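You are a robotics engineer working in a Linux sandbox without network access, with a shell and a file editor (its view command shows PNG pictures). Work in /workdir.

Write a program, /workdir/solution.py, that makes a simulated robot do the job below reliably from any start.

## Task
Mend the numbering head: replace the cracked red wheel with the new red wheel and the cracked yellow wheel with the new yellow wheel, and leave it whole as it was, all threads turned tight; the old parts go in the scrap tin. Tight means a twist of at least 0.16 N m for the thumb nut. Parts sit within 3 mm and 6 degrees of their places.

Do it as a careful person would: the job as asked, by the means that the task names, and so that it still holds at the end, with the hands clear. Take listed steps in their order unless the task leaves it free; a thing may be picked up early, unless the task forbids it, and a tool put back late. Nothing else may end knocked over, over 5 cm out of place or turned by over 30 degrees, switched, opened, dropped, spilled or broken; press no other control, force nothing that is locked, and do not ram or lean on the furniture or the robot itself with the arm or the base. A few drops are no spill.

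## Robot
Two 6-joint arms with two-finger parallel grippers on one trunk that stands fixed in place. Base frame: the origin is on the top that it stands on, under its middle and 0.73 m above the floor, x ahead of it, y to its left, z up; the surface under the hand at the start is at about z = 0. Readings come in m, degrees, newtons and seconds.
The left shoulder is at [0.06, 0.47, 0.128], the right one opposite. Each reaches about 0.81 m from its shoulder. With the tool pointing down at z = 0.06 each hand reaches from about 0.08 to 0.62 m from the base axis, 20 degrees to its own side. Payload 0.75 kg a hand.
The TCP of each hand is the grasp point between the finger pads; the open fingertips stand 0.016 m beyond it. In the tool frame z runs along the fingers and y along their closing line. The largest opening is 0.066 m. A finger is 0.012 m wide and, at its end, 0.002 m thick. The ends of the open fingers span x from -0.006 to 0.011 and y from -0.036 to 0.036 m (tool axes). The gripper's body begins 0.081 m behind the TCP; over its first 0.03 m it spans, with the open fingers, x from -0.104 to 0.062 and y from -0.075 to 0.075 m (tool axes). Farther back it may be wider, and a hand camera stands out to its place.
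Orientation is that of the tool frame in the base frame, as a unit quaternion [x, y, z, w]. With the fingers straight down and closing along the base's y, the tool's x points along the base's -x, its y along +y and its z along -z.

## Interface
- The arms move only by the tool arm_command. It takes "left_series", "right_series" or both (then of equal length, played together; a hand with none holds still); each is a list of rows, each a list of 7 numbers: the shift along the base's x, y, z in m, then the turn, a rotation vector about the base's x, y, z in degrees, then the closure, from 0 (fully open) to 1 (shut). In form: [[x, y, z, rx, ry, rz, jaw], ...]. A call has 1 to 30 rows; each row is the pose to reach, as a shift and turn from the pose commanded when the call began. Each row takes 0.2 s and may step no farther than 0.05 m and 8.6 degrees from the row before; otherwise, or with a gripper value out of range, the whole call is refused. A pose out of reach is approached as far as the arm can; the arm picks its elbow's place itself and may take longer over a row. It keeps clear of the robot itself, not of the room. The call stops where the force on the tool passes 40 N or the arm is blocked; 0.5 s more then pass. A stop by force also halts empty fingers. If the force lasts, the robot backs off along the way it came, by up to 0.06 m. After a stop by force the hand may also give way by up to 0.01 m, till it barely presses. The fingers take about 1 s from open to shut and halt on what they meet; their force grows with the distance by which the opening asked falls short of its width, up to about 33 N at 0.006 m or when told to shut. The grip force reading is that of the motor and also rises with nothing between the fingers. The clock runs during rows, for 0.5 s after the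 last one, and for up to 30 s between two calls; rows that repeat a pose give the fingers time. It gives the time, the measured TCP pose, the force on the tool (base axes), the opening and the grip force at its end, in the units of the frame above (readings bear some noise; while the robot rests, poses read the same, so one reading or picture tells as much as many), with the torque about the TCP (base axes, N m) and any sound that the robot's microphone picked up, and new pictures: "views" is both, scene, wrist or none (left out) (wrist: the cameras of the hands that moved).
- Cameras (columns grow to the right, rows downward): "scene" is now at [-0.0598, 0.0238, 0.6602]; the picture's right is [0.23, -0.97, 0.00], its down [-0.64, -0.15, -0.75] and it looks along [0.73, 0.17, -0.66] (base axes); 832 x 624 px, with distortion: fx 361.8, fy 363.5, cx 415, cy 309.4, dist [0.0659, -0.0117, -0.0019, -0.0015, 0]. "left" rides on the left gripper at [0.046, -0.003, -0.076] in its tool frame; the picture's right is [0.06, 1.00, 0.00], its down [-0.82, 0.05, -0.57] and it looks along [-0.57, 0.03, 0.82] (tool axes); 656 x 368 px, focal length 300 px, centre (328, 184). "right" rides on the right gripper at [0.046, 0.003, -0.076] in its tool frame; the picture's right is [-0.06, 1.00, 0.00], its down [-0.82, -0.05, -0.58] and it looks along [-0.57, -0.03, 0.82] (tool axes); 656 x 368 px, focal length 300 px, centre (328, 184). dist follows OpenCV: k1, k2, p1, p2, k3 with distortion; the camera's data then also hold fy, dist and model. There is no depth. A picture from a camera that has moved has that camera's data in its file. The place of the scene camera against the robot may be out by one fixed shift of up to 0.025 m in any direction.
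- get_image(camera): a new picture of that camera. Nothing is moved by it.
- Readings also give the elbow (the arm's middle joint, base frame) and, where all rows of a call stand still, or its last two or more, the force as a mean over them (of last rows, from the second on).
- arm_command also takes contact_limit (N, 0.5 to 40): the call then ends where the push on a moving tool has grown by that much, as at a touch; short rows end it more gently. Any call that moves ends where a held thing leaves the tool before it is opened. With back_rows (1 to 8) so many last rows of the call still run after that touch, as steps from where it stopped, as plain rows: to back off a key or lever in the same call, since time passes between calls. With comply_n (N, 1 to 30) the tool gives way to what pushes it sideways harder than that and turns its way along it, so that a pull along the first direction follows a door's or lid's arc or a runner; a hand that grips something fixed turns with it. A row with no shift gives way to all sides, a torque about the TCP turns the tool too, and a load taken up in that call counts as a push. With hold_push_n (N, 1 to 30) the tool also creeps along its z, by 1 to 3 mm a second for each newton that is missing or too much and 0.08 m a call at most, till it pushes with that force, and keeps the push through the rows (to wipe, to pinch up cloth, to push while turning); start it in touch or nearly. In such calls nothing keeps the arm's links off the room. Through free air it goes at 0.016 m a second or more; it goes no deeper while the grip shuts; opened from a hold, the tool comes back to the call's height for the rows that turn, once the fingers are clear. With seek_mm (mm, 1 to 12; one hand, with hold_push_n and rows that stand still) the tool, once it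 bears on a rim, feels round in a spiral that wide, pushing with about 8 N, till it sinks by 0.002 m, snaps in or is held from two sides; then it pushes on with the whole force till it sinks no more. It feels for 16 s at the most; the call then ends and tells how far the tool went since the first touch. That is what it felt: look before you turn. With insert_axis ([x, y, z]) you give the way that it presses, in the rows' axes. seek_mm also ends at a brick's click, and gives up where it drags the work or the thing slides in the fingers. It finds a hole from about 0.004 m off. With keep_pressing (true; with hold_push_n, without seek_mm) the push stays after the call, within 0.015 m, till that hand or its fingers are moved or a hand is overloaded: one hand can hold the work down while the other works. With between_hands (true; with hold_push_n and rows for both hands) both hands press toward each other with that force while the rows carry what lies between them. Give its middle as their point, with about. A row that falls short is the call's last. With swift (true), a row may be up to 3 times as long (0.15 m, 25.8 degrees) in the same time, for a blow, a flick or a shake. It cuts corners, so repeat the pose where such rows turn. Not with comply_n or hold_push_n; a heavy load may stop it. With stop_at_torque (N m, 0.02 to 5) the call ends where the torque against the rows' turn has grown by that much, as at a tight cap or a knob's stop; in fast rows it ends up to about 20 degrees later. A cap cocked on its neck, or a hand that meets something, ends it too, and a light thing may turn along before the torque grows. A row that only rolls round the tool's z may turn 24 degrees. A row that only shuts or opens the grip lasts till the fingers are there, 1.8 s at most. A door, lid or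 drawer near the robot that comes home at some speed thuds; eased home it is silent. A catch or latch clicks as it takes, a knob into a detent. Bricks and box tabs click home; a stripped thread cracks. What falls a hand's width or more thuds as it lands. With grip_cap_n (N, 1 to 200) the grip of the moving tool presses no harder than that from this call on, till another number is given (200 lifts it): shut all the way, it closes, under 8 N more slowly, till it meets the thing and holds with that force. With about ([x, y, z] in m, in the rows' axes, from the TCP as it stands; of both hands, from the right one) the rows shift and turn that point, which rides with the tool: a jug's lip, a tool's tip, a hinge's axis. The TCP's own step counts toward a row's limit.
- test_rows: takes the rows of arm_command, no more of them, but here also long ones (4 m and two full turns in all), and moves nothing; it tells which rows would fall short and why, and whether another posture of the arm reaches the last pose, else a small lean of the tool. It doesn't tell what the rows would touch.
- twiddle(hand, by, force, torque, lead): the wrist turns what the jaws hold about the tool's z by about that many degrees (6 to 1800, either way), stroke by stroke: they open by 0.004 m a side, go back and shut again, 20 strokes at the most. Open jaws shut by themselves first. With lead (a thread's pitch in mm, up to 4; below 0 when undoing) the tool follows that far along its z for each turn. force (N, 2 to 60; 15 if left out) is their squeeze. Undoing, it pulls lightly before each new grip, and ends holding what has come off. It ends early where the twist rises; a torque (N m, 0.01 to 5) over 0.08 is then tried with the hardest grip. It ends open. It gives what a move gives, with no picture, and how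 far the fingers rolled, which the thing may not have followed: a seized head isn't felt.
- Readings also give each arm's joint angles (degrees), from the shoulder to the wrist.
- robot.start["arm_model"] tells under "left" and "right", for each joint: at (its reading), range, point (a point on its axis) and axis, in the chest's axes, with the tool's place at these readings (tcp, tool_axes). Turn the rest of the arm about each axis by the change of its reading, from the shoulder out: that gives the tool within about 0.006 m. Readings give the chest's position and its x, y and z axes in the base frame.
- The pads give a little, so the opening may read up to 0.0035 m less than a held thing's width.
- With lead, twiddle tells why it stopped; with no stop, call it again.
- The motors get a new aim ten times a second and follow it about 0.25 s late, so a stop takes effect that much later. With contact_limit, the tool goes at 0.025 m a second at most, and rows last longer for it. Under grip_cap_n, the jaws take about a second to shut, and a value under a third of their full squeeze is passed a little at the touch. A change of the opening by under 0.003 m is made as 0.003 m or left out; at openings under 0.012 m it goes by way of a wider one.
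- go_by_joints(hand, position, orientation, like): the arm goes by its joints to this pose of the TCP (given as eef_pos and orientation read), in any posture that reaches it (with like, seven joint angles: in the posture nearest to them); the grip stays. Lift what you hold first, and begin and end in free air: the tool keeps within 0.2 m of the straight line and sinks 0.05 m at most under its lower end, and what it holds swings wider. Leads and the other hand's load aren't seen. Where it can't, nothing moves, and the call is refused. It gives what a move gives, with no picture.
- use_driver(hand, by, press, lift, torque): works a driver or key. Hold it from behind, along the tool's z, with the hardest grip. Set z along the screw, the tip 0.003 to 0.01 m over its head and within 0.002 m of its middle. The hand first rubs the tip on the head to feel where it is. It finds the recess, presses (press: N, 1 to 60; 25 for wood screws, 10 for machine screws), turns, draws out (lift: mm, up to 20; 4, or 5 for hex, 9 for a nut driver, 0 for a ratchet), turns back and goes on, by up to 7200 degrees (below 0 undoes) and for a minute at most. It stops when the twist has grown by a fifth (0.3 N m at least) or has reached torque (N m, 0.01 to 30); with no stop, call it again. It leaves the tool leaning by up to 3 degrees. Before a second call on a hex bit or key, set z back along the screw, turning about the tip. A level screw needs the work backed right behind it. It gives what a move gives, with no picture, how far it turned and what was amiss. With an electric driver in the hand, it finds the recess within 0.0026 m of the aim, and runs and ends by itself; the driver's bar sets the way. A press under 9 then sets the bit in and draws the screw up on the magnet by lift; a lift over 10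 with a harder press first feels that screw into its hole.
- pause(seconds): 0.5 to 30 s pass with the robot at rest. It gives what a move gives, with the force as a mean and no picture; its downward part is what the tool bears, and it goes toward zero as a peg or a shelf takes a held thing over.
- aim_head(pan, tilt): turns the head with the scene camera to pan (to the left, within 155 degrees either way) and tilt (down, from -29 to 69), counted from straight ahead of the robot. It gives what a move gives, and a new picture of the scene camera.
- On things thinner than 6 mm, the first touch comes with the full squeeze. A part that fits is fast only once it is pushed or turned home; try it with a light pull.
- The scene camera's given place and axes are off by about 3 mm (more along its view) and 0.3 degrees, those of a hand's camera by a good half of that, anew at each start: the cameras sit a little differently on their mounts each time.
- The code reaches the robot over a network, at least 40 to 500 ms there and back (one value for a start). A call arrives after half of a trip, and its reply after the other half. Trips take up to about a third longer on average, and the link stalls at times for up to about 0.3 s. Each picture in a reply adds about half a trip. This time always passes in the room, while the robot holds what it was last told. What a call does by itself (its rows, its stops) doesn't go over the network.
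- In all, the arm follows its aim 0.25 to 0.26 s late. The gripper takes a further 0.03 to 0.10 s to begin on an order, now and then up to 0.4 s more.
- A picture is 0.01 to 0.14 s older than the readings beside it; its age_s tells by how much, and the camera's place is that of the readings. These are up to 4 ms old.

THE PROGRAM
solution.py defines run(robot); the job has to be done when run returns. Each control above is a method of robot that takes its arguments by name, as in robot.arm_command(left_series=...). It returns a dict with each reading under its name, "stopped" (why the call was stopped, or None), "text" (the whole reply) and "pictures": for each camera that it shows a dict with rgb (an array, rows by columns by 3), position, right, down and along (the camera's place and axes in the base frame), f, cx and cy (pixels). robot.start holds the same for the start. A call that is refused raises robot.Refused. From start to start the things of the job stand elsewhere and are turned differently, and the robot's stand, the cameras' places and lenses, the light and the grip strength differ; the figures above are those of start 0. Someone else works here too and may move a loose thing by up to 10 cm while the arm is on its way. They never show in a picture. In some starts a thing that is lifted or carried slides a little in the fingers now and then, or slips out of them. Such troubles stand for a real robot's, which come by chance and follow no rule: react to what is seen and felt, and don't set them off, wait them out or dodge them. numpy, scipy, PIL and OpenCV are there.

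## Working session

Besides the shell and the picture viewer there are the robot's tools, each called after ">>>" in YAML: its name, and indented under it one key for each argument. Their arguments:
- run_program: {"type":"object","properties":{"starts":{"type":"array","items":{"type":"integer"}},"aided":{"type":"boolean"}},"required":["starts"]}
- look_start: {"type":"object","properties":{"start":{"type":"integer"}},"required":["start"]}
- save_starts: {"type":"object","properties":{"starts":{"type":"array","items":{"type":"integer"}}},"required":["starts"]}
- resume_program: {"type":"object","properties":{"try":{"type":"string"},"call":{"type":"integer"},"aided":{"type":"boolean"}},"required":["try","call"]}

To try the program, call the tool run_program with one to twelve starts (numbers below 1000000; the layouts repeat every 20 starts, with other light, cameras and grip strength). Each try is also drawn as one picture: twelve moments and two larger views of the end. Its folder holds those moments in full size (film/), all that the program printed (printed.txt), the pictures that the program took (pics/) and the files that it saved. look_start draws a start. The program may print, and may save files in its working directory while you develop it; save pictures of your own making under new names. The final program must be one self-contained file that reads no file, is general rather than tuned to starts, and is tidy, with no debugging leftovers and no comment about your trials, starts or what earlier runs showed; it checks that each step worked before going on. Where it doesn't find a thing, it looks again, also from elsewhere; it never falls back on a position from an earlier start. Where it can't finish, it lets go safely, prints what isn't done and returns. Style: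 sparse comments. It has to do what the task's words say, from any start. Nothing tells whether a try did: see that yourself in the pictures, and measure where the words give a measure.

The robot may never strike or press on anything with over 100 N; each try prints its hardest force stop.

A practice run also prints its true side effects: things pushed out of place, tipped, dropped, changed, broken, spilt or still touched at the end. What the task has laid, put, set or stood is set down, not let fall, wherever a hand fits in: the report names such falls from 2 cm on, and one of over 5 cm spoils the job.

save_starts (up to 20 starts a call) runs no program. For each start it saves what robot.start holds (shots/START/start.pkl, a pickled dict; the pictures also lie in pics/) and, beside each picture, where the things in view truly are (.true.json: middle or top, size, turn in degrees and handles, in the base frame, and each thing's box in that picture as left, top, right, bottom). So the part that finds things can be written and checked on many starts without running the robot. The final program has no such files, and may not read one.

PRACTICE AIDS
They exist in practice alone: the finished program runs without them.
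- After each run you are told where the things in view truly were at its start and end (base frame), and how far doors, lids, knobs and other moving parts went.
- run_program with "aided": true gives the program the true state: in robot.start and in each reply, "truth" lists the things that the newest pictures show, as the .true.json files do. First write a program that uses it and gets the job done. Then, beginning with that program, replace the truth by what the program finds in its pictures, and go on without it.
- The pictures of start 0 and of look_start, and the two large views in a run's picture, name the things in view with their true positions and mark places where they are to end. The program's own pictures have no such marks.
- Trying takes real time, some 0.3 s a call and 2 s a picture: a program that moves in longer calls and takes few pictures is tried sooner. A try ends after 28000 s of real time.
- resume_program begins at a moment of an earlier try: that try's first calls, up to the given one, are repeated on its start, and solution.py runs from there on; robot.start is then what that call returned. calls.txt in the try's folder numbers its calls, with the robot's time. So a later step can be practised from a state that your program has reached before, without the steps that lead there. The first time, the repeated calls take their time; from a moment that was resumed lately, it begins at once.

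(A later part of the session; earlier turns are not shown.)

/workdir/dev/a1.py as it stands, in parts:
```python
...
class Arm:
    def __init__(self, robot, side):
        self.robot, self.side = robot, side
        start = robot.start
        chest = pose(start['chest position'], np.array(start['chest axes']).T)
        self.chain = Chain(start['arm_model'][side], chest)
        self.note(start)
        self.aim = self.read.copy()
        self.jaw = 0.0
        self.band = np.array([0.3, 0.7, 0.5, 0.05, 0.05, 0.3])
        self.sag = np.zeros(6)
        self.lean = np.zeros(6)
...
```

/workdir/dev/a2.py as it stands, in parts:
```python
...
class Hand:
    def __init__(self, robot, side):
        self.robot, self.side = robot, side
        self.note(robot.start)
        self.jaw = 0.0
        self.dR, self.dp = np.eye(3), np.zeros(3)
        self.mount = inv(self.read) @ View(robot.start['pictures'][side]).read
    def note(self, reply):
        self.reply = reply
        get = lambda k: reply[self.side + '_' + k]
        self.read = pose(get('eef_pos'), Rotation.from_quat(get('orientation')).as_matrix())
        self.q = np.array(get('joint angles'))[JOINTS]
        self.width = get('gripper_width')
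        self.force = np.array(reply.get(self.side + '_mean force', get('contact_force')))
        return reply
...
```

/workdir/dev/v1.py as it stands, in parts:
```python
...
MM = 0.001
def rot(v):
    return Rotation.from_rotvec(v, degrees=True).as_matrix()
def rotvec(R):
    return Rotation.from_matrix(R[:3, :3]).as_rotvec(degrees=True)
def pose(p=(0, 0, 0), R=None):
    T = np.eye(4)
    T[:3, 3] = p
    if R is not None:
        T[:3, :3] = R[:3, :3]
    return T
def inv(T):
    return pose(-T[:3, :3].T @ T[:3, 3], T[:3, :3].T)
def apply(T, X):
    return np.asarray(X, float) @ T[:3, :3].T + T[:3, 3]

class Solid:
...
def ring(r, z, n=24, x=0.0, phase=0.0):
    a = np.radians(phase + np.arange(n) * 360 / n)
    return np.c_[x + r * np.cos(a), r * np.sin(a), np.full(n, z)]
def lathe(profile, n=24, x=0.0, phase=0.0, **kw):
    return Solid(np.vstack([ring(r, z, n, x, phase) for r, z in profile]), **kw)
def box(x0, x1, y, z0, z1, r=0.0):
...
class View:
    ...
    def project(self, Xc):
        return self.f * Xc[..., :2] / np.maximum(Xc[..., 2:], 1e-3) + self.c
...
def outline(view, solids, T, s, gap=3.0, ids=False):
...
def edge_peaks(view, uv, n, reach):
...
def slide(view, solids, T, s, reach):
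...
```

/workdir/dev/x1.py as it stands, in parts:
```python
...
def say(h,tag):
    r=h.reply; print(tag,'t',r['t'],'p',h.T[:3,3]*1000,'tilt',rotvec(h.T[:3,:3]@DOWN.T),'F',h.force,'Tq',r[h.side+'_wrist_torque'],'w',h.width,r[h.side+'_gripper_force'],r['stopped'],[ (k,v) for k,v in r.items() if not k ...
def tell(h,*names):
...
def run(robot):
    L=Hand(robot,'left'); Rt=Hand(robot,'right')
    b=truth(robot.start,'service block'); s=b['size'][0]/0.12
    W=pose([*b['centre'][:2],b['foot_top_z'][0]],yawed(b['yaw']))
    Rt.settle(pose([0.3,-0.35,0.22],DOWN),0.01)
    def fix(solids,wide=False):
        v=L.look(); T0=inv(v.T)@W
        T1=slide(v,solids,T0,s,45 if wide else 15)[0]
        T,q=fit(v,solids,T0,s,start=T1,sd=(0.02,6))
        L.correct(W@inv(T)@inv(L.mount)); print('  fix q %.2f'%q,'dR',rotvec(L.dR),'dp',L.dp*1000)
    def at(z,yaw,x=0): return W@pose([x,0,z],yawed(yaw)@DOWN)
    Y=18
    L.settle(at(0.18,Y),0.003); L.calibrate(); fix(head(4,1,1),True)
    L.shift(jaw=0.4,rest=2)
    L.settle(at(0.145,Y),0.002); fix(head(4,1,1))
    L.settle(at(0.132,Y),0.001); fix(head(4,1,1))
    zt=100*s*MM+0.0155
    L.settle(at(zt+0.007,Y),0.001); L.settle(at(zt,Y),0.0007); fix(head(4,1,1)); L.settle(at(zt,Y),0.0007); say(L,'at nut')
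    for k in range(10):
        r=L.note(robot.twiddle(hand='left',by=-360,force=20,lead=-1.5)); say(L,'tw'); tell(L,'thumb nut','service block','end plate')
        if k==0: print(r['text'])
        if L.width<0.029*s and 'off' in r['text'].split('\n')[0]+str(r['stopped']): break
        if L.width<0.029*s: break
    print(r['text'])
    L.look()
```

View /workdir/pics/m.png

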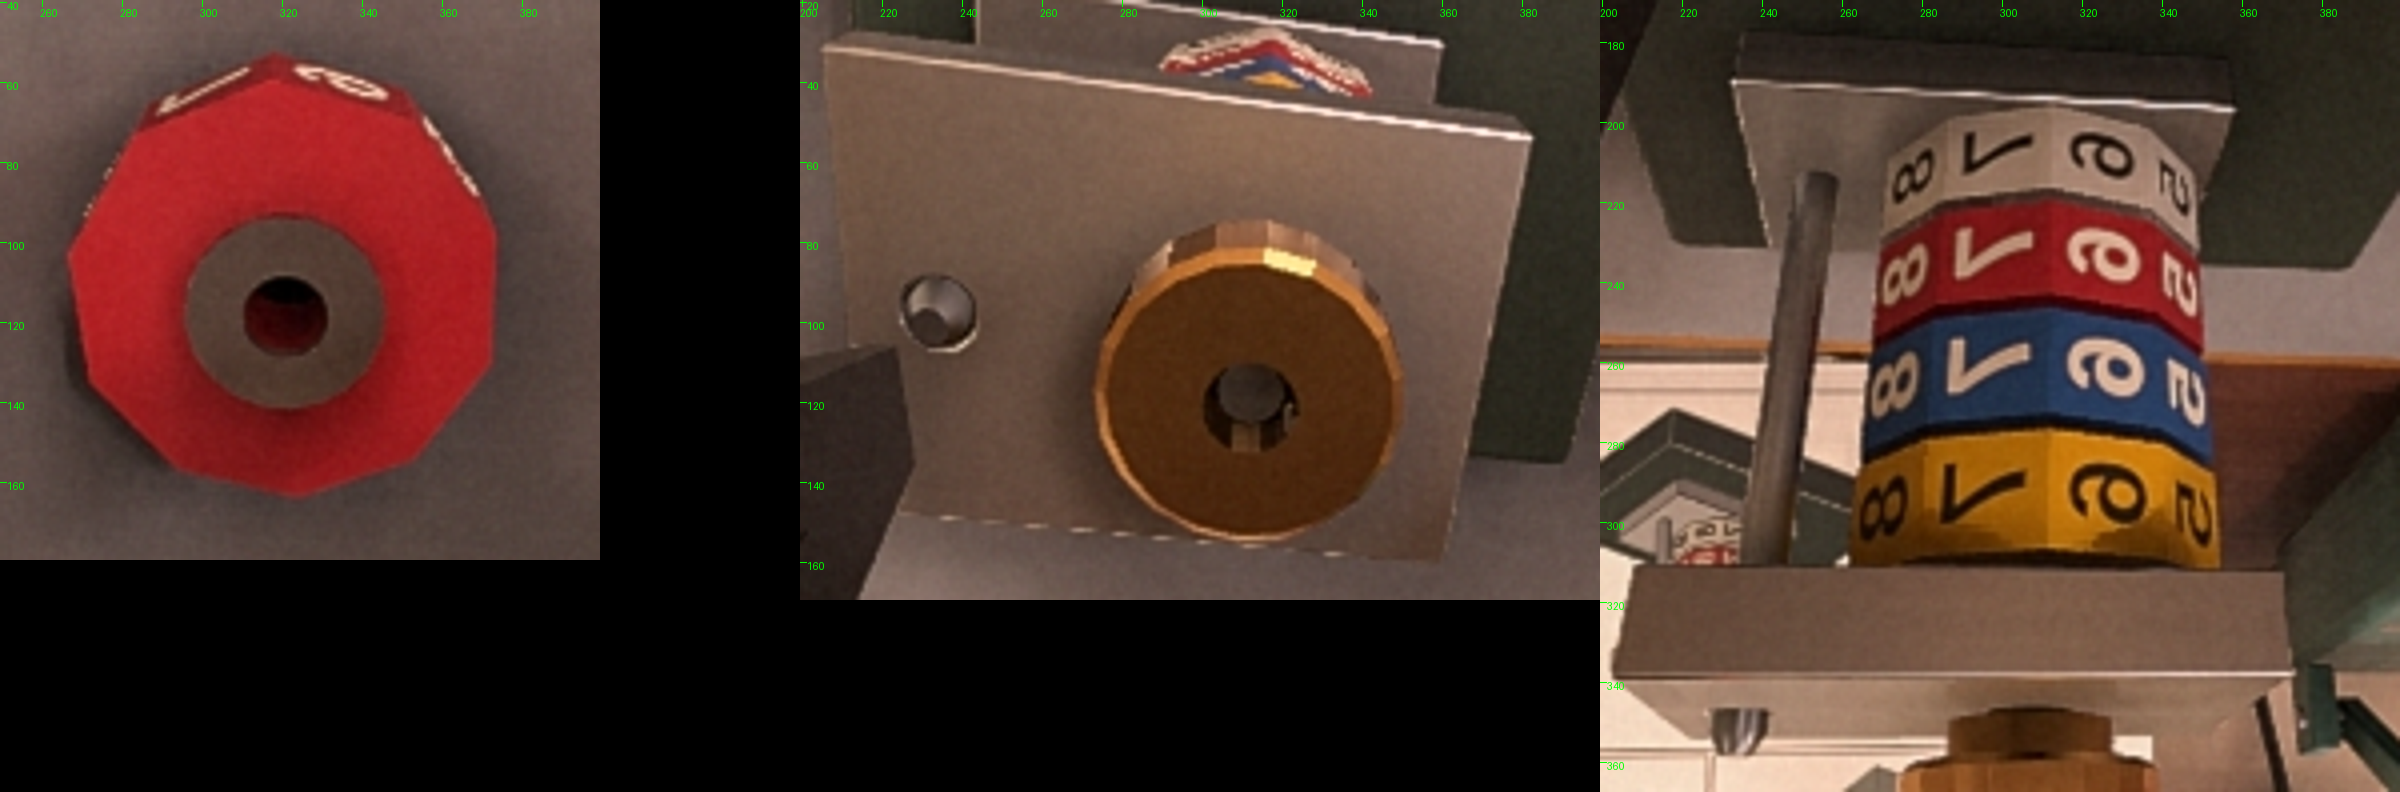

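```bash
cd /workdir; cat > dev/h2.py <<'E'

DOWN = np.diag([-1.0, 1.0, -1.0])
FINGER = np.array([[12.8, 13.1, -8.7], [8.0, 0.55, 17.1], [-2.2, 0.3, 16.0], [-17.6, 4.5, -28.7]]) * MM
TIP = 0.016
SPAN = 0.066

def yawed(a, p=(0, 0, 0)):
    return pose(p, rot([0, 0, a]))
def up(d):
    return pose([0, 0, d])
def wrap(a):
    return (a + 180) % 360 - 180
def heading(T):
    return math.degrees(math.atan2(T[1, 0] - T[0, 1], T[0, 0] + T[1, 1]))
def lean(T):
    return math.degrees(math.acos(min(1.0, abs(T[2, 2]))))
def levelled(T):
    return yawed(heading(T), T[:3, 3])
def down(yaw, p=(0, 0, 0)):
    return yawed(yaw, p) @ pose(R=DOWN)
def disc(r, z, x=0.0):
    return Solid(np.vstack([ring(r, z, 20, x), [[x, 0, z - 0.05]]]))

def finger_lines(view, mount, width):
    return [view.project(apply(inv(mount), (FINGER + [0, width / 2, 0]) * [1, sign, 1])) for sign in (-1, 1)]

class Hand:
    def __init__(self, robot, side, start):
        self.robot, self.side = robot, side
        self.shoulder = np.array(start['arm_model'][side]['point'][0][:2])
        self.note(start)
        self.jaw = 0.0
        self.skew = np.eye(3)
        self.mount = inv(self.read) @ View(start['pictures'][side]).read
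    def note(self, reply):
        get = lambda k: reply[self.side + '_' + k]
        self.reply = reply
        self.read = pose(get('eef_pos'), Rotation.from_quat(get('orientation')).as_matrix())
        self.width = get('gripper_width')
        self.force = np.array(reply.get(self.side + '_mean force', get('contact_force')))
        self.torque = np.array(get('wrist_torque'))
        return reply
    def bearing(self, p):
        return math.degrees(math.atan2(*(p[:2] - self.shoulder)[::-1]))
    def twist(self, T):
        return wrap(heading(T[:3, :3] @ DOWN) - self.bearing(T[:3, 3]))
    @property
    def dR(self):
        Z = rot([0, 0, self.bearing(self.read[:3, 3])])
        return Z @ self.skew @ Z.T
    @property
    def T(self):
        return pose(self.read[:3, 3], self.dR @ self.read[:3, :3])
    def level(self, z):
        Z = rot([0, 0, self.bearing(self.read[:3, 3])])
        self.skew = Z.T @ rot(np.degrees(np.cross(z, [0, 0, 1]))) @ self.dR @ Z
    def off(self, goal):
        return goal[:3, 3] - self.read[:3, 3], rotvec(self.dR.T @ goal[:3, :3] @ self.read[:3, :3].T)
    def send(self, rows, **opts):
        rows = [[*map(float, d), *map(float, w), self.jaw] for d, w in rows]
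        return self.note(self.robot.arm_command(**{self.side + '_series': rows}, **opts))
    def shift(self, d=(0, 0, 0), w=(0, 0, 0), step=0.03, turn=8.0, rest=0, **opts):
        d, w = np.array(d, float), np.array(w, float)
        n = math.ceil(max(np.linalg.norm(d) / step, np.linalg.norm(w) / turn, 1e-6))
        rows = [(d * k / n, w * k / n) for k in range(1, n + 1)]
        return self.send(rows + rows[-1:] * rest, **opts)
    def roll(self, by, turn=23.0, **opts):
        return self.shift(w=-by * self.read[:3, 2], turn=turn, **opts)
    def open(self, width, rest=0):
        self.jaw = float(np.clip(1 - width / SPAN, 0, 1))
        self.shift(rest=rest)
    def shut(self, force):
        self.jaw = 1.0
        self.shift(rest=1, grip_cap_n=force)
    def go(self, goal, step=0.04):
        p, q = self.read[:3, 3], goal[:3, 3]
        by = self.twist(goal) - self.twist(self.T) + self.bearing(q) - self.bearing(p)
        along = np.clip(by, -8 * max(np.linalg.norm(q - p) / step, 3), 8 * max(np.linalg.norm(q - p) / step, 3))
        if abs(by - along) > 1:
            self.roll(by - along)
        self.shift(*self.off(goal), step=step)
    def settle(self, goal, tol=0.001, ztol=None, wtol=1.5, tries=6):
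        for k in range(tries):
            d, w = self.off(goal)
            if np.hypot(*d[:2]) < tol and abs(d[2]) < (ztol or 1.5 * tol) and np.linalg.norm(w) < wtol:
                return True
            self.shift(d * 0.85, w * 0.85, step=0.02)
        return False
    def look(self):
        view = View(self.robot.get_image(camera=self.side)['pictures'][self.side])
        mask = np.zeros_like(view.free)
        for (c, a, b, d), x in zip(finger_lines(view, self.mount, self.width), (-50, 700)):
            cv2.fillPoly(mask, [np.array([(x, c[1] - 5), c, a, b, d, b + 4 * (d - b), (x, 900)]).round().astype(np.int32)], 1)
        view.free = 1 - cv2.dilate(mask, np.ones((9, 9), np.uint8))
        view.T = self.T @ self.mount
        return view
    def calibrate(self):
        view = self.look()
        def marks(x):
            out = []
            for line in finger_lines(view, pose(x) @ self.mount, self.width):
                for a, b, n in zip(line, line[1:], (25, 8, 30)):
                    t = (b - a) / np.linalg.norm(b - a)
                    out += [[*(a + (b - a) * k), -t[1], t[0]] for k in np.linspace(0.15, 0.85, n)]
            return np.array(out)
        x = np.zeros(3)
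        for reach in (16, 8, 4, 2):
            m = marks(x)
            at, strength = edge_peaks(view, m[:, :2], m[:, 2:], reach)
            best = (np.arange(len(m)), (strength * np.exp(-0.5 * (at / reach) ** 2)).argmax(1))
            miss = lambda x: (((marks(x) - m)[:, :2] * m[:, 2:]).sum(1) - at[best]) * strength[best]
            x = least_squares(miss, x, loss='cauchy', f_scale=reach / 4, x_scale=MM).x
        log('mount', x / MM, np.median(np.abs(miss(x))))
        self.mount = pose(x) @ self.mount
E
cat > dev/log.py <<'E'

import pickle, time, traceback, os
np.set_printoptions(precision=2, suppress=True, linewidth=220)
_LOG = open('log.txt', 'a')
_N = {'call': 0, 'pic': 0, 't': 0}
def log(*a):
    print(*[round(x, 3) if isinstance(x, (float, np.floating)) else x for x in a], file=_LOG, flush=True)
class Spy:
    def __init__(self, robot):
        self.r = robot; self.start = robot.start; self.Refused = robot.Refused; self.truth = robot.start.get('truth')
    def __getattr__(self, name):
        f = getattr(self.r, name)
        def call(**kw):
            r = f(**kw); _N['call'] += 1
            if r.get('truth') is not None and name == 'get_image': self.truth = r['truth']
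            if 't' in r and name != 'get_image':
                for side in ('left', 'right'):
                    rows = kw.get(side + '_series')
                    if rows or kw.get('hand') == side:
                        R = Rotation.from_quat(r[side + '_orientation']).as_matrix()
                        z = R[:, 2]
                        log('  #%d %.0f' % (_N['call'], r['t']), side[0].upper(), ('%dr' % len(rows), np.r_[np.array(rows[-1][:3]) * 1000, rows[-1][3:]].round(1).tolist()) if rows else name,
                            '> p', (np.array(r[side + '_eef_pos']) * 1000).round(1).tolist(), 'z', np.degrees(z[:2]).round(1).tolist(), 'yaw %.1f' % heading(R @ DOWN), 'F', np.round(r.get(side + '_mean force', r[side + '_contact_force']), 1).tolist(), 'Tz', r[side + '_wrist_torque'][2],
                            'w %.1f/%.0f' % (r[side + '_gripper_width'] * 1000, r[side + '_gripper_force']), {k: v for k, v in kw.items() if 'series' not in k} or '', r['stopped'] or '',
                            {k: v for k, v in r.items() if not k.startswith(('left_', 'right_', 'chest', 'head', 'text', 'truth', 'pictures')) and k not in ('t', 'stopped')} or '')
            if r.get('pictures'):
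                for p in r['pictures'].values(): p['n'] = _N['call']
            return r
        return call
_View = View.__init__
def _view(self, pic):
    _View(self, pic); self.n = pic.get('n', 0); self.pic = {k: v for k, v in pic.items() if k != 'rgb'}; self.raw = pic['rgb']
View.__init__ = _view
def keep(view, **meta):
    os.makedirs('v', exist_ok=True)
    f = 'v/%04d' % view.n
    if not os.path.exists(f + '.png'): cv2.imwrite(f + '.png', view.raw[..., ::-1])
    with open(f + '.pkl', 'ab') as o: pickle.dump(dict(meta, pic=view.pic, T=getattr(view, 'T', None), free=cv2.imencode('.png', view.free)[1]), o)
_fit = fit
def fit(view, solids, T0, s, **kw):
    T, q = _fit(view, solids, T0, s, **kw)
    keep(view, T0=T0, fit=T, s=s, q=q, kw=kw, solids=[(x.points / MM, x.traced) for x in solids], uv=outline(view, solids, T, s)[1].astype(np.float32))
    return T, q
E
cat > dev/x2.py <<'E'

PITCH = 13.93
def wheel(z=0):
    return [lathe([(22, z), (22, z + 12.6)], 10, phase=18), disc(9.5, z + PITCH), disc(3.9, z + PITCH + 0.1)]
def plate(z=0):
    return [box(-24, 40, 23, z, z + 10), disc(3.9, z + 10.1), disc(3.5, z + 10.1, 31)]
def nut(z=0):
    return [lathe([(8, z), (8, z + 4.3)]), lathe([(14, z + 4.3), (14, z + 15), (13, z + 16)]), disc(3.9, z + 16.1)]
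BASE = [box(-60, 60, 43, 0, 20, 2), box(-24, 40, 23, 20, 30), lathe([(3, 30), (3, 97), (1.5, 100)], 12, x=31), lathe([(3.5, 30), (3.5, 105.5), (2.5, 107.5)], 12)]
class Part:
    def __init__(self, name, shape, seat, width, tips, height, x=0):
        self.name, self.shape, self.seat, self.width, self.tips, self.height, self.x = name, shape, seat, width, tips, height, x
        self.solids, self.seated = shape(), shape(seat)
        self.at = None
def truth(robot, name):
    for t in robot.truth:
        if t['name'] == name and 'centre' in t: return t
def show(T):
    return [round(float(v), 1) for v in (*T[:3, 3] * 1000, *np.degrees(T[:2, 2]), heading(T if T[2, 2] > 0 else T[:3, :3] @ DOWN))]
class Job:
    def __init__(self, robot):
        self.robot = robot
        self.L, self.R = (Hand(robot, side, robot.start) for side in ('left', 'right'))
        W = lambda name, k: Part(name, wheel, 30 + k * PITCH, 41.85, 3.5, PITCH)
        self.white, self.oldred, self.blue, self.oldyellow = (W(n, k) for k, n in enumerate(('white wheel', 'cracked red wheel', 'blue wheel', 'cracked yellow wheel')))
        self.red, self.yellow = W('red wheel', 1), W('yellow wheel', 3)
        self.plate = Part('end plate', plate, 85.7, 46, 2.0, 10, 6)
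        self.nut = Part('thumb nut', nut, 95.7, 28, 3.5, 16)
        self.stack = [self.white, self.oldred, self.blue, self.oldyellow, self.plate, self.nut]
    def solids(self, without=None):
        return BASE + [x for p in self.stack if p is not without for x in p.seated]
    def tell(self, *parts):
        self.robot.get_image(camera='scene')
        log('TRUTH', [(n,) + tuple(truth(self.robot, n)[k] for k in ('centre', 'yaw', 'tilt')) for n in [p.name for p in parts] + ['service block'] if truth(self.robot, n)])
    def track(self, hand, view, solids, W, wide=0, sd=(0.02, 2.0), level=True):
        T0 = inv(hand.T @ hand.mount) @ W
        T1 = slide(view, solids, T0, self.s, wide)[0] if wide else None
        T, q = fit(view, solids, T0, self.s, start=T1, sd=sd)
        if level:
            hand.level((hand.T @ hand.mount @ T)[:3, 2])
        N = hand.T @ hand.mount @ T
        log('  track', view.n, 'q %.2f' % q, show(N), 'skew', rotvec(hand.skew))
        return levelled(N) if level else N
    def head(self, hand, view=None, wide=0, without=None, sd=(0.02, 2.0)):
        self.W = self.track(hand, view or hand.look(), self.solids(without), self.W, wide, sd)
    def inhand(self, hand, part, view):
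        T, q = fit(view, part.solids, inv(hand.mount) @ self.H, self.s, sd=(0.004, 2.0))
        self.H = hand.mount @ T
        log('  inhand', view.n, 'q %.2f' % q, show(pose(R=DOWN) @ self.H))
        uv = view.project(apply(T, np.vstack([x.points for x in part.solids]) * self.s))
        mask = np.zeros_like(view.free)
        cv2.fillConvexPoly(mask, cv2.convexHull(uv.round().astype(np.int32)), 1)
        view.free = view.free & (1 - cv2.dilate(mask, np.ones((9, 9), np.uint8)))
        return view
    def grip(self, part, yaw):
        return down(yaw, [part.x * MM * self.s, 0, part.tips * MM + TIP])
    def seat(self, part):
        return self.W @ up(part.seat * MM * self.s)
    def travel(self, hand, goal):
        z = self.W[2, 3] + 0.155
        p = hand.read[:3, 3]
        if p[2] < z - 0.01:
            hand.shift([0, 0, z - p[2]])
        hand.go(pose([*goal[:2, 3], max(z, goal[2, 3])], goal))
    def onto(self, hand, part, G, locate, heights):
        hand.open(part.width * MM * self.s + 0.018)
        for k, h in enumerate(heights):
            hand.settle(up(h) @ locate(None) @ G, 0.003 if h > 0.03 else 0.0012, wtol=3 if h > 0.03 else 1.5, tries=4)
            locate(k)
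        hand.settle(locate(None) @ G, 0.0012, tries=4)
        self.H = inv(hand.T) @ locate(None)
        log('at grip', show(inv(locate(None)) @ hand.T))
    def onto_seated(self, hand, part, yaw):
        def locate(k):
            if k is not None: self.head(hand, wide=20 if k == 0 else 0)
            return self.seat(part)
        G = self.grip(part, yaw)
        self.travel(hand, self.seat(part) @ G)
        self.onto(hand, part, G, locate, (0.04, 0.018, 0.003))
    def take_off(self, hand, part, yaw):
        log('== take off', part.name)
        self.onto_seated(hand, part, yaw)
        hand.shut(25)
        self.inhand(hand, part, hand.look())
        self.draw(hand, part)
    def draw(self, hand, part):
        p = hand.read[:3, 3].copy()
        top = p[2] + (107.5 - part.seat + 12) * MM * self.s
        for k in range(8):
            d = np.r_[p[:2], top] - hand.read[:3, 3]
            if d[2] < 0.003: break
            hand.shift([d[0] * 0.5, d[1] * 0.5, min(d[2] + 0.002, 0.025)], step=0.01)
        self.stack.remove(part)
        self.head(hand, self.inhand(hand, part, hand.look()))
        self.tell(part)
    def set_down(self, hand, part, xy, yaw):
        log('== set down', part.name)
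        goal = yawed(yaw, [*xy, self.W[2, 3]]) @ inv(self.H)
        self.travel(hand, goal)
        hand.settle(up(0.04) @ goal, 0.004, wtol=3)
        self.inhand(hand, part, hand.look())
        goal = yawed(yaw, [*xy, self.W[2, 3]]) @ inv(self.H)
        hand.settle(up(0.012) @ goal, 0.003, wtol=2)
        hand.shift([0, 0, -0.026], step=0.004, contact_limit=5)
        part.at = levelled(hand.T @ self.H)
        log('down at', show(hand.T @ self.H))
        hand.open(hand.width + 0.016, rest=1)
        hand.shift([0, 0, 0.05])
        part.at = self.track(hand, hand.look(), part.solids, part.at, 12)
        self.tell(part)
    def pick(self, hand, part, yaw):
        log('== pick', part.name)
        def locate(k):
            if k is not None: part.at = self.track(hand, hand.look(), part.solids, part.at, 40 if k == 0 else 0, sd=(0.02, (1, 1, 6)))
            return part.at
        G = self.grip(part, yaw)
        self.travel(hand, part.at @ G)
        self.onto(hand, part, G, locate, (0.06, 0.02, 0.004))
        hand.shut(25)
        hand.shift([0, 0, 0.03])
        self.inhand(hand, part, hand.look())
    def put_on(self, hand, part):
        log('== put on', part.name)
        top = 107.5 * MM * self.s
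        at = lambda z: self.W @ up(z) @ inv(self.H)
        self.travel(hand, at(top + 0.025))
        for h, tol in ((0.025, 0.003), (0.010, 0.001), (0.004, 0.0006)):
            hand.settle(at(top + h), tol, ztol=0.002, wtol=1)
            self.head(hand, self.inhand(hand, part, hand.look()), wide=20 if h > 0.02 else 0)
            log('rel', show(inv(self.W) @ hand.T @ self.H))
        hand.settle(at(top + 0.003), 0.0006, ztol=0.002, wtol=1)
        log('rel', show(inv(self.W) @ hand.T @ self.H))
        depth = lambda: top - (inv(self.W) @ hand.T @ self.H)[2, 3]
        for k in range(4):
            d, w = hand.off(at(top))
            hand.shift([d[0] * .7, d[1] * .7, -0.004], step=0.004)
            log('rel', show(inv(self.W) @ hand.T @ self.H), 'depth', depth() * 1000)
            if depth() > 0.004 or hand.force[2] > 6: break
        self.head(hand, self.inhand(hand, part, hand.look()))
        log('rel', show(inv(self.W) @ hand.T @ self.H), 'depth', depth() * 1000)
        if depth() < 0.003:
            r = hand.shift(rest=3, hold_push_n=6, seek_mm=4)
            self.head(hand, self.inhand(hand, part, hand.look()))
            log('rel', show(inv(self.W) @ hand.T @ self.H), 'depth', depth() * 1000)
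        if part is self.nut: return
        for k in range(10):
            d, w = hand.off(at(part.seat * MM * self.s))
            hand.shift([d[0] * .5, d[1] * .5, max(d[2] - 0.003, -0.015)], w * 0.5, step=0.006)
            log('rel', show(inv(self.W) @ hand.T @ self.H), 'seat', part.seat * self.s)
            if hand.force[2] > 8 or d[2] > -0.001: break
        self.head(hand, self.inhand(hand, part, hand.look()))
        hand.open(hand.width + 0.014, rest=1)
        self.stack.append(part)
        hand.shift([0, 0, 0.05])
        self.head(hand)
        self.tell(part)
    def unscrew(self, hand):
        log('== unscrew')
        n = self.nut
        yaw0 = lambda: hand.bearing(self.W[:3, 3]) - 160 - heading(self.W)
        self.onto_seated(hand, n, yaw0())
        for k in range(9):
            hand.shut(20)
            hand.roll(320)
            z = hand.read[2, 3]
            if k >= 3:
                hand.shift([0, 0, 0.004]); hand.shift([0, 0, 0.004]); hand.shift([0, 0, 0.004])
                if hand.read[2, 3] > z + 0.005: break
                hand.shift([0, 0, -0.012])
            hand.open(0.044)
            self.head(hand, without=n)
            N = self.track(hand, hand.look(), n.solids, self.seat(n), level=False, sd=(0.004, 0.3))
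            n.seat = (N[2, 3] - self.W[2, 3]) / MM / self.s; log('nut seat', n.seat)
            hand.roll(-320)
            self.head(hand, without=n)
            hand.settle(self.seat(n) @ self.grip(n, yaw0()), 0.001, tries=3)
            self.tell(n)
        self.draw(hand, n)
    def screw(self, hand):
        log('== screw')
        n = self.nut
        yaw0 = lambda: hand.bearing(self.W[:3, 3]) + 160 - heading(self.W)
        self.stack.append(n)
        for k in range(10):
            hand.shift([0, 0, -0.002])
            t0 = hand.twist(hand.T)
            r = hand.roll(-160 - t0, turn=15, stop_at_torque=0.12)
            if r['stopped']:
                for j in range(8):
                    hand.roll(-3, rest=2)
                    if abs(hand.torque[2]) > 0.32: break
                self.tell(n)
                if abs(hand.torque[2]) > 0.2: break
            hand.open(0.044)
            v = hand.look(); self.head(hand, v, without=n)
            N = self.track(hand, v, n.solids, self.seat(n), level=False, sd=(0.004, 0.3))
            n.seat = (N[2, 3] - self.W[2, 3]) / MM / self.s; log('nut seat', n.seat)
            hand.roll(160 - hand.twist(hand.T))
            self.head(hand, without=n)
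            hand.settle(self.seat(n) @ self.grip(n, yaw0()), 0.001, tries=3)
            self.tell(n)
            hand.shut(25)
        hand.open(0.05); hand.shift([0, 0, 0.06]); self.head(hand)
    def spot(self):
        best = None
        for x in np.arange(-0.27, -0.1, 0.01):
            for y in np.arange(-0.08, 0.081, 0.01):
                p = apply(self.W, [x, y, 0])[:2]
                if not 0.22 < np.linalg.norm(p - self.L.shoulder) < 0.55: continue
                c = min([np.linalg.norm(p - q.at[:2, 3]) for q in self.loose] + [np.hypot(x, y) - 0.06])
                if best is None or c > best[0]: best = c, p
        return best[1]
    def run(self):
        L, robot = self.L, self.robot
        b = truth(robot, 'service block'); self.s = b['size'][0] / 0.12
        self.W = yawed(b['yaw'], [*b['centre'][:2], b['foot_top_z'][0]])
        self.R.go(down(0, [0.28, -0.47, 0.27]))
        L.go(self.W @ down(90, [0, 0, 0.18])); L.settle(self.W @ down(90, [0, 0, 0.18]), 0.003); L.calibrate()
        self.head(L, wide=45, sd=(0.02, 6))
        self.tell(self.red, self.yellow)
        self.loose = [self.red, self.yellow]
        for p in self.loose:
            t = truth(robot, p.name); p.at = yawed(t['yaw'], [*t['centre'][:2], self.W[2, 3]])
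        def park(p):
            self.set_down(L, p, self.spot(), heading(self.W) + (0 if p is not self.nut else heading(L.T @ self.H) - heading(L.T[:3, :3] @ DOWN) + 180)); self.loose.append(p)
        self.unscrew(L); free = self.nut.seat; park(self.nut)
        self.take_off(L, self.plate, 180); park(self.plate)
        for p in (self.oldyellow, self.blue, self.oldred):
            self.take_off(L, p, 162); park(p)
        for p in (self.red, self.blue, self.yellow):
            self.robot.get_image(camera='scene'); t = truth(robot, p.name)
            if t: p.at = yawed(heading(p.at), [*t['centre'][:2], self.W[2, 3]])
            self.pick(L, p, 162 - 36 * round(wrap(heading(p.at) - heading(self.W)) / 36))
            self.H = self.H @ yawed(-36 * round(wrap(heading(p.at) - heading(self.W)) / 36))
            self.put_on(L, p)
        self.pick(L, self.plate, 180); self.put_on(L, self.plate)
        self.nut.at = yawed(heading(self.W), self.nut.at[:3, 3]); self.nut.seat = free
        self.pick(L, self.nut, 180); self.put_on(L, self.nut); self.screw(L)
        self.tell(*self.stack)
def run(robot):
    try:
        Job(Spy(robot)).run()
    except Exception:
        log(traceback.format_exc()); print(traceback.format_exc()[-600:])
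E
cat dev/v1.py dev/h2.py dev/log.py dev/x2.py > solution.py; python -c "import solution"; rm -f log.txt
```

```text
(no output)
```

>>> run_program:
  starts: [0,1]
  aided: true

```text
start 0: the program ran to its end; ended at 840 s after 725 calls; force stops 44, the hardest at 66 N; side effects: head block was pushed out of place; head plate is still touched; picture: runs/010_start0/film.png
truly, at the start (base frame, m): white wheel middle [0.35, 0.026, 0.047], turned -95.0 degrees; red wheel middle [0.379, 0.148, 0.018], turned -86.0 degrees; blue wheel middle [0.35, 0.026, 0.073], turned -95.0 degrees; yellow wheel middle [0.493, 0.319, 0.018], turned 40.0 degrees; end plate middle [0.35, 0.019, 0.098], turned -95.0 degrees; thumb nut middle [0.35, 0.026, 0.111], turned -95.0 degrees; cracked red wheel middle [0.35, 0.026, 0.06], turned -95.0 degrees; cracked yellow wheel middle [0.35, 0.026, 0.086], turned -95.0 degrees; scrap tin top [0.386, -0.185, 0.015], turned -95.0 degrees; scrap tin middle [0.386, -0.185, 0.022], turned -95.0 degrees; service block middle [0.35, 0.026, 0.063], turned -95.0 degrees; grey baize board middle [0.35, 0.026, 0.005], turned -95.0 degrees; leaflet middle [0.594, -0.156, 0.131], turned -91.0 degrees; sleeve heat sealer bar middle [0.628, 0.228, 0.096], turned to -0.0 degrees (shut 0.0, open 24.0); sleeve heat sealer middle [0.617, 0.229, 0.038], turned -95.0 degrees; library seal press lever middle [0.339, 0.484, 0.132], turned to -0.0 degrees (shut 0.0, open 26.0)
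truly, at the end (base frame, m): white wheel middle [0.361, 0.08, 0.047], turned -23.0 degrees; red wheel middle [0.38, 0.151, 0.018], turned -85.0 degrees; blue wheel middle [0.361, 0.08, 0.073], turned -10.0 degrees; yellow wheel middle [0.278, -0.024, 0.018], turned 5.0 degrees; end plate middle [0.369, 0.082, 0.098], turned 14.0 degrees; thumb nut middle [0.361, 0.08, 0.115], turned -178.0 degrees; cracked red wheel middle [0.361, 0.08, 0.06], turned -19.0 degrees; cracked yellow wheel middle [0.361, 0.08, 0.087], turned -10.0 degrees; scrap tin top [0.387, -0.183, 0.015], turned -95.0 degrees; service block middle [0.361, 0.08, 0.063], turned 15.0 degrees; grey baize board middle [0.351, 0.029, 0.005], turned -95.0 degrees; scrap tin middle [0.387, -0.183, 0.022], turned -95.0 degrees; numbering press knob middle [0.26, -0.663, 0.075], turned to -0.0 degrees (shut 0.0, open 18.0); postage printer print key middle [0.543, -0.477, 0.13], slid to -0.0 (shut 0.0, open 0.003); numbering press middle [0.263, -0.664, 0.043], turned -95.0 degrees; leaflet middle [0.594, -0.156, 0.131], turned -91.0 degrees
truly, parts that move: sleeve heat sealer bar turns from 0 (shut) to 24 (open) degrees: -0 at the start, -0 to -0 on the way, -0 at the end; library seal press lever turns from 0 (shut) to 26 (open) degrees: -0 at the start, -0 to -0 on the way, -0 at the end; postage printer print key slides from 0 (shut) to 3 (open) mm: -0 at the start, -0 to -0 on the way, -0 at the end; coin counting bank zero key slides from 0 (shut) to 3 (open) mm: -0 at the start, -0 to -0 on the way, -0 at the end; library seal press seal die slides from 0 (shut) to 16 (open) mm: -0 at the start, -0 to -0 on the way, -0 at the end; coin counting bank lid turns from 0 (shut) to 100 (open) degrees: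 -0 at the start, -0 to -0 on the way, -0 at the end; numbering press knob turns from 0 (shut) to 18 (open) degrees: -0 at the start, -0 to -0 on the way, -0 at the end

start 1: the program ran to its end; ended at 779 s after 673 calls; force stops 60, the hardest at 69 N; side effects: none; picture: runs/010_start1/film.png
truly, at the start (base frame, m): white wheel middle [0.341, 0.149, 0.042], turned -87.0 degrees; red wheel middle [0.378, 0.26, 0.013], turned -123.0 degrees; blue wheel middle [0.341, 0.149, 0.069], turned -87.0 degrees; yellow wheel middle [0.333, 0.478, 0.013], turned 148.0 degrees; end plate middle [0.342, 0.141, 0.094], turned -87.0 degrees; thumb nut middle [0.341, 0.149, 0.107], turned -87.0 degrees; cracked red wheel middle [0.341, 0.149, 0.055], turned -87.0 degrees; cracked yellow wheel middle [0.341, 0.149, 0.082], turned -87.0 degrees; scrap tin top [0.401, -0.05, 0.01], turned -87.0 degrees; scrap tin middle [0.401, -0.05, 0.018], turned -87.0 degrees; library seal press lever middle [0.27, 0.601, 0.128], turned to -0.0 degrees (shut 0.0, open 26.0); service block middle [0.341, 0.149, 0.058], turned -87.0 degrees; grey baize board middle [0.341, 0.149, 0.001], turned -87.0 degrees; sleeve heat sealer bar middle [0.59, 0.386, 0.091], turned to -0.0 degrees (shut 0.0, open 24.0); library seal press seal die middle [0.297, 0.603, 0.054], slid to -0.0 (shut 0.0, open 0.016); sleeve heat sealer middle [0.58, 0.385, 0.033], turned -87.0 degrees
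truly, at the end (base frame, m): white wheel middle [0.381, 0.161, 0.048], turned -69.0 degrees; red wheel middle [0.34, 0.159, 0.013], turned -123.0 degrees; blue wheel middle [0.386, 0.163, 0.075], turned -74.0 degrees; yellow wheel middle [0.23, 0.139, 0.014], turned -48.0 degrees; end plate middle [0.393, 0.156, 0.099], turned -71.0 degrees; thumb nut middle [0.393, 0.165, 0.113], turned -84.0 degrees; cracked red wheel middle [0.383, 0.161, 0.062], turned -74.0 degrees; cracked yellow wheel middle [0.388, 0.164, 0.088], turned -73.0 degrees; scrap tin top [0.402, -0.051, 0.01], turned -88.0 degrees; service block middle [0.383, 0.162, 0.064], turned -71.0 degrees; grey baize board middle [0.342, 0.148, 0.001], turned -88.0 degrees; numbering press knob middle [0.342, -0.546, 0.07], turned to -0.0 degrees (shut 0.0, open 18.0); scrap tin middle [0.402, -0.051, 0.018], turned -88.0 degrees; numbering press middle [0.346, -0.546, 0.038], turned -87.0 degrees; leaflet middle [0.6, 0.001, 0.134], turned -90.0 degrees; sleeve heat sealer bar middle [0.59, 0.386, 0.091], turned to -0.0 degrees (shut 0.0, open 24.0)
truly, parts that move: library seal press lever turns from 0 (shut) to 26 (open) degrees: -0 at the start, -0 to -0 on the way, -0 at the end; sleeve heat sealer bar turns from 0 (shut) to 24 (open) degrees: -0 at the start, -0 to -0 on the way, -0 at the end; library seal press seal die slides from 0 (shut) to 16 (open) mm: -0 at the start, -0 to -0 on the way, -0 at the end; postage printer print key slides from 0 (shut) to 3 (open) mm: -0 at the start, -0 to -0 on the way, -0 at the end; coin counting bank zero key slides from 0 (shut) to 3 (open) mm: -0 at the start, -0 to -0 on the way, -0 at the end; hole punch lever turns from 0 (shut) to 20 (open) degrees: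 -0 at the start, -0 to -0 on the way, -0 at the end; numbering press knob turns from 0 (shut) to 18 (open) degrees: -0 at the start, -0 to -0 on the way, -0 at the end
```

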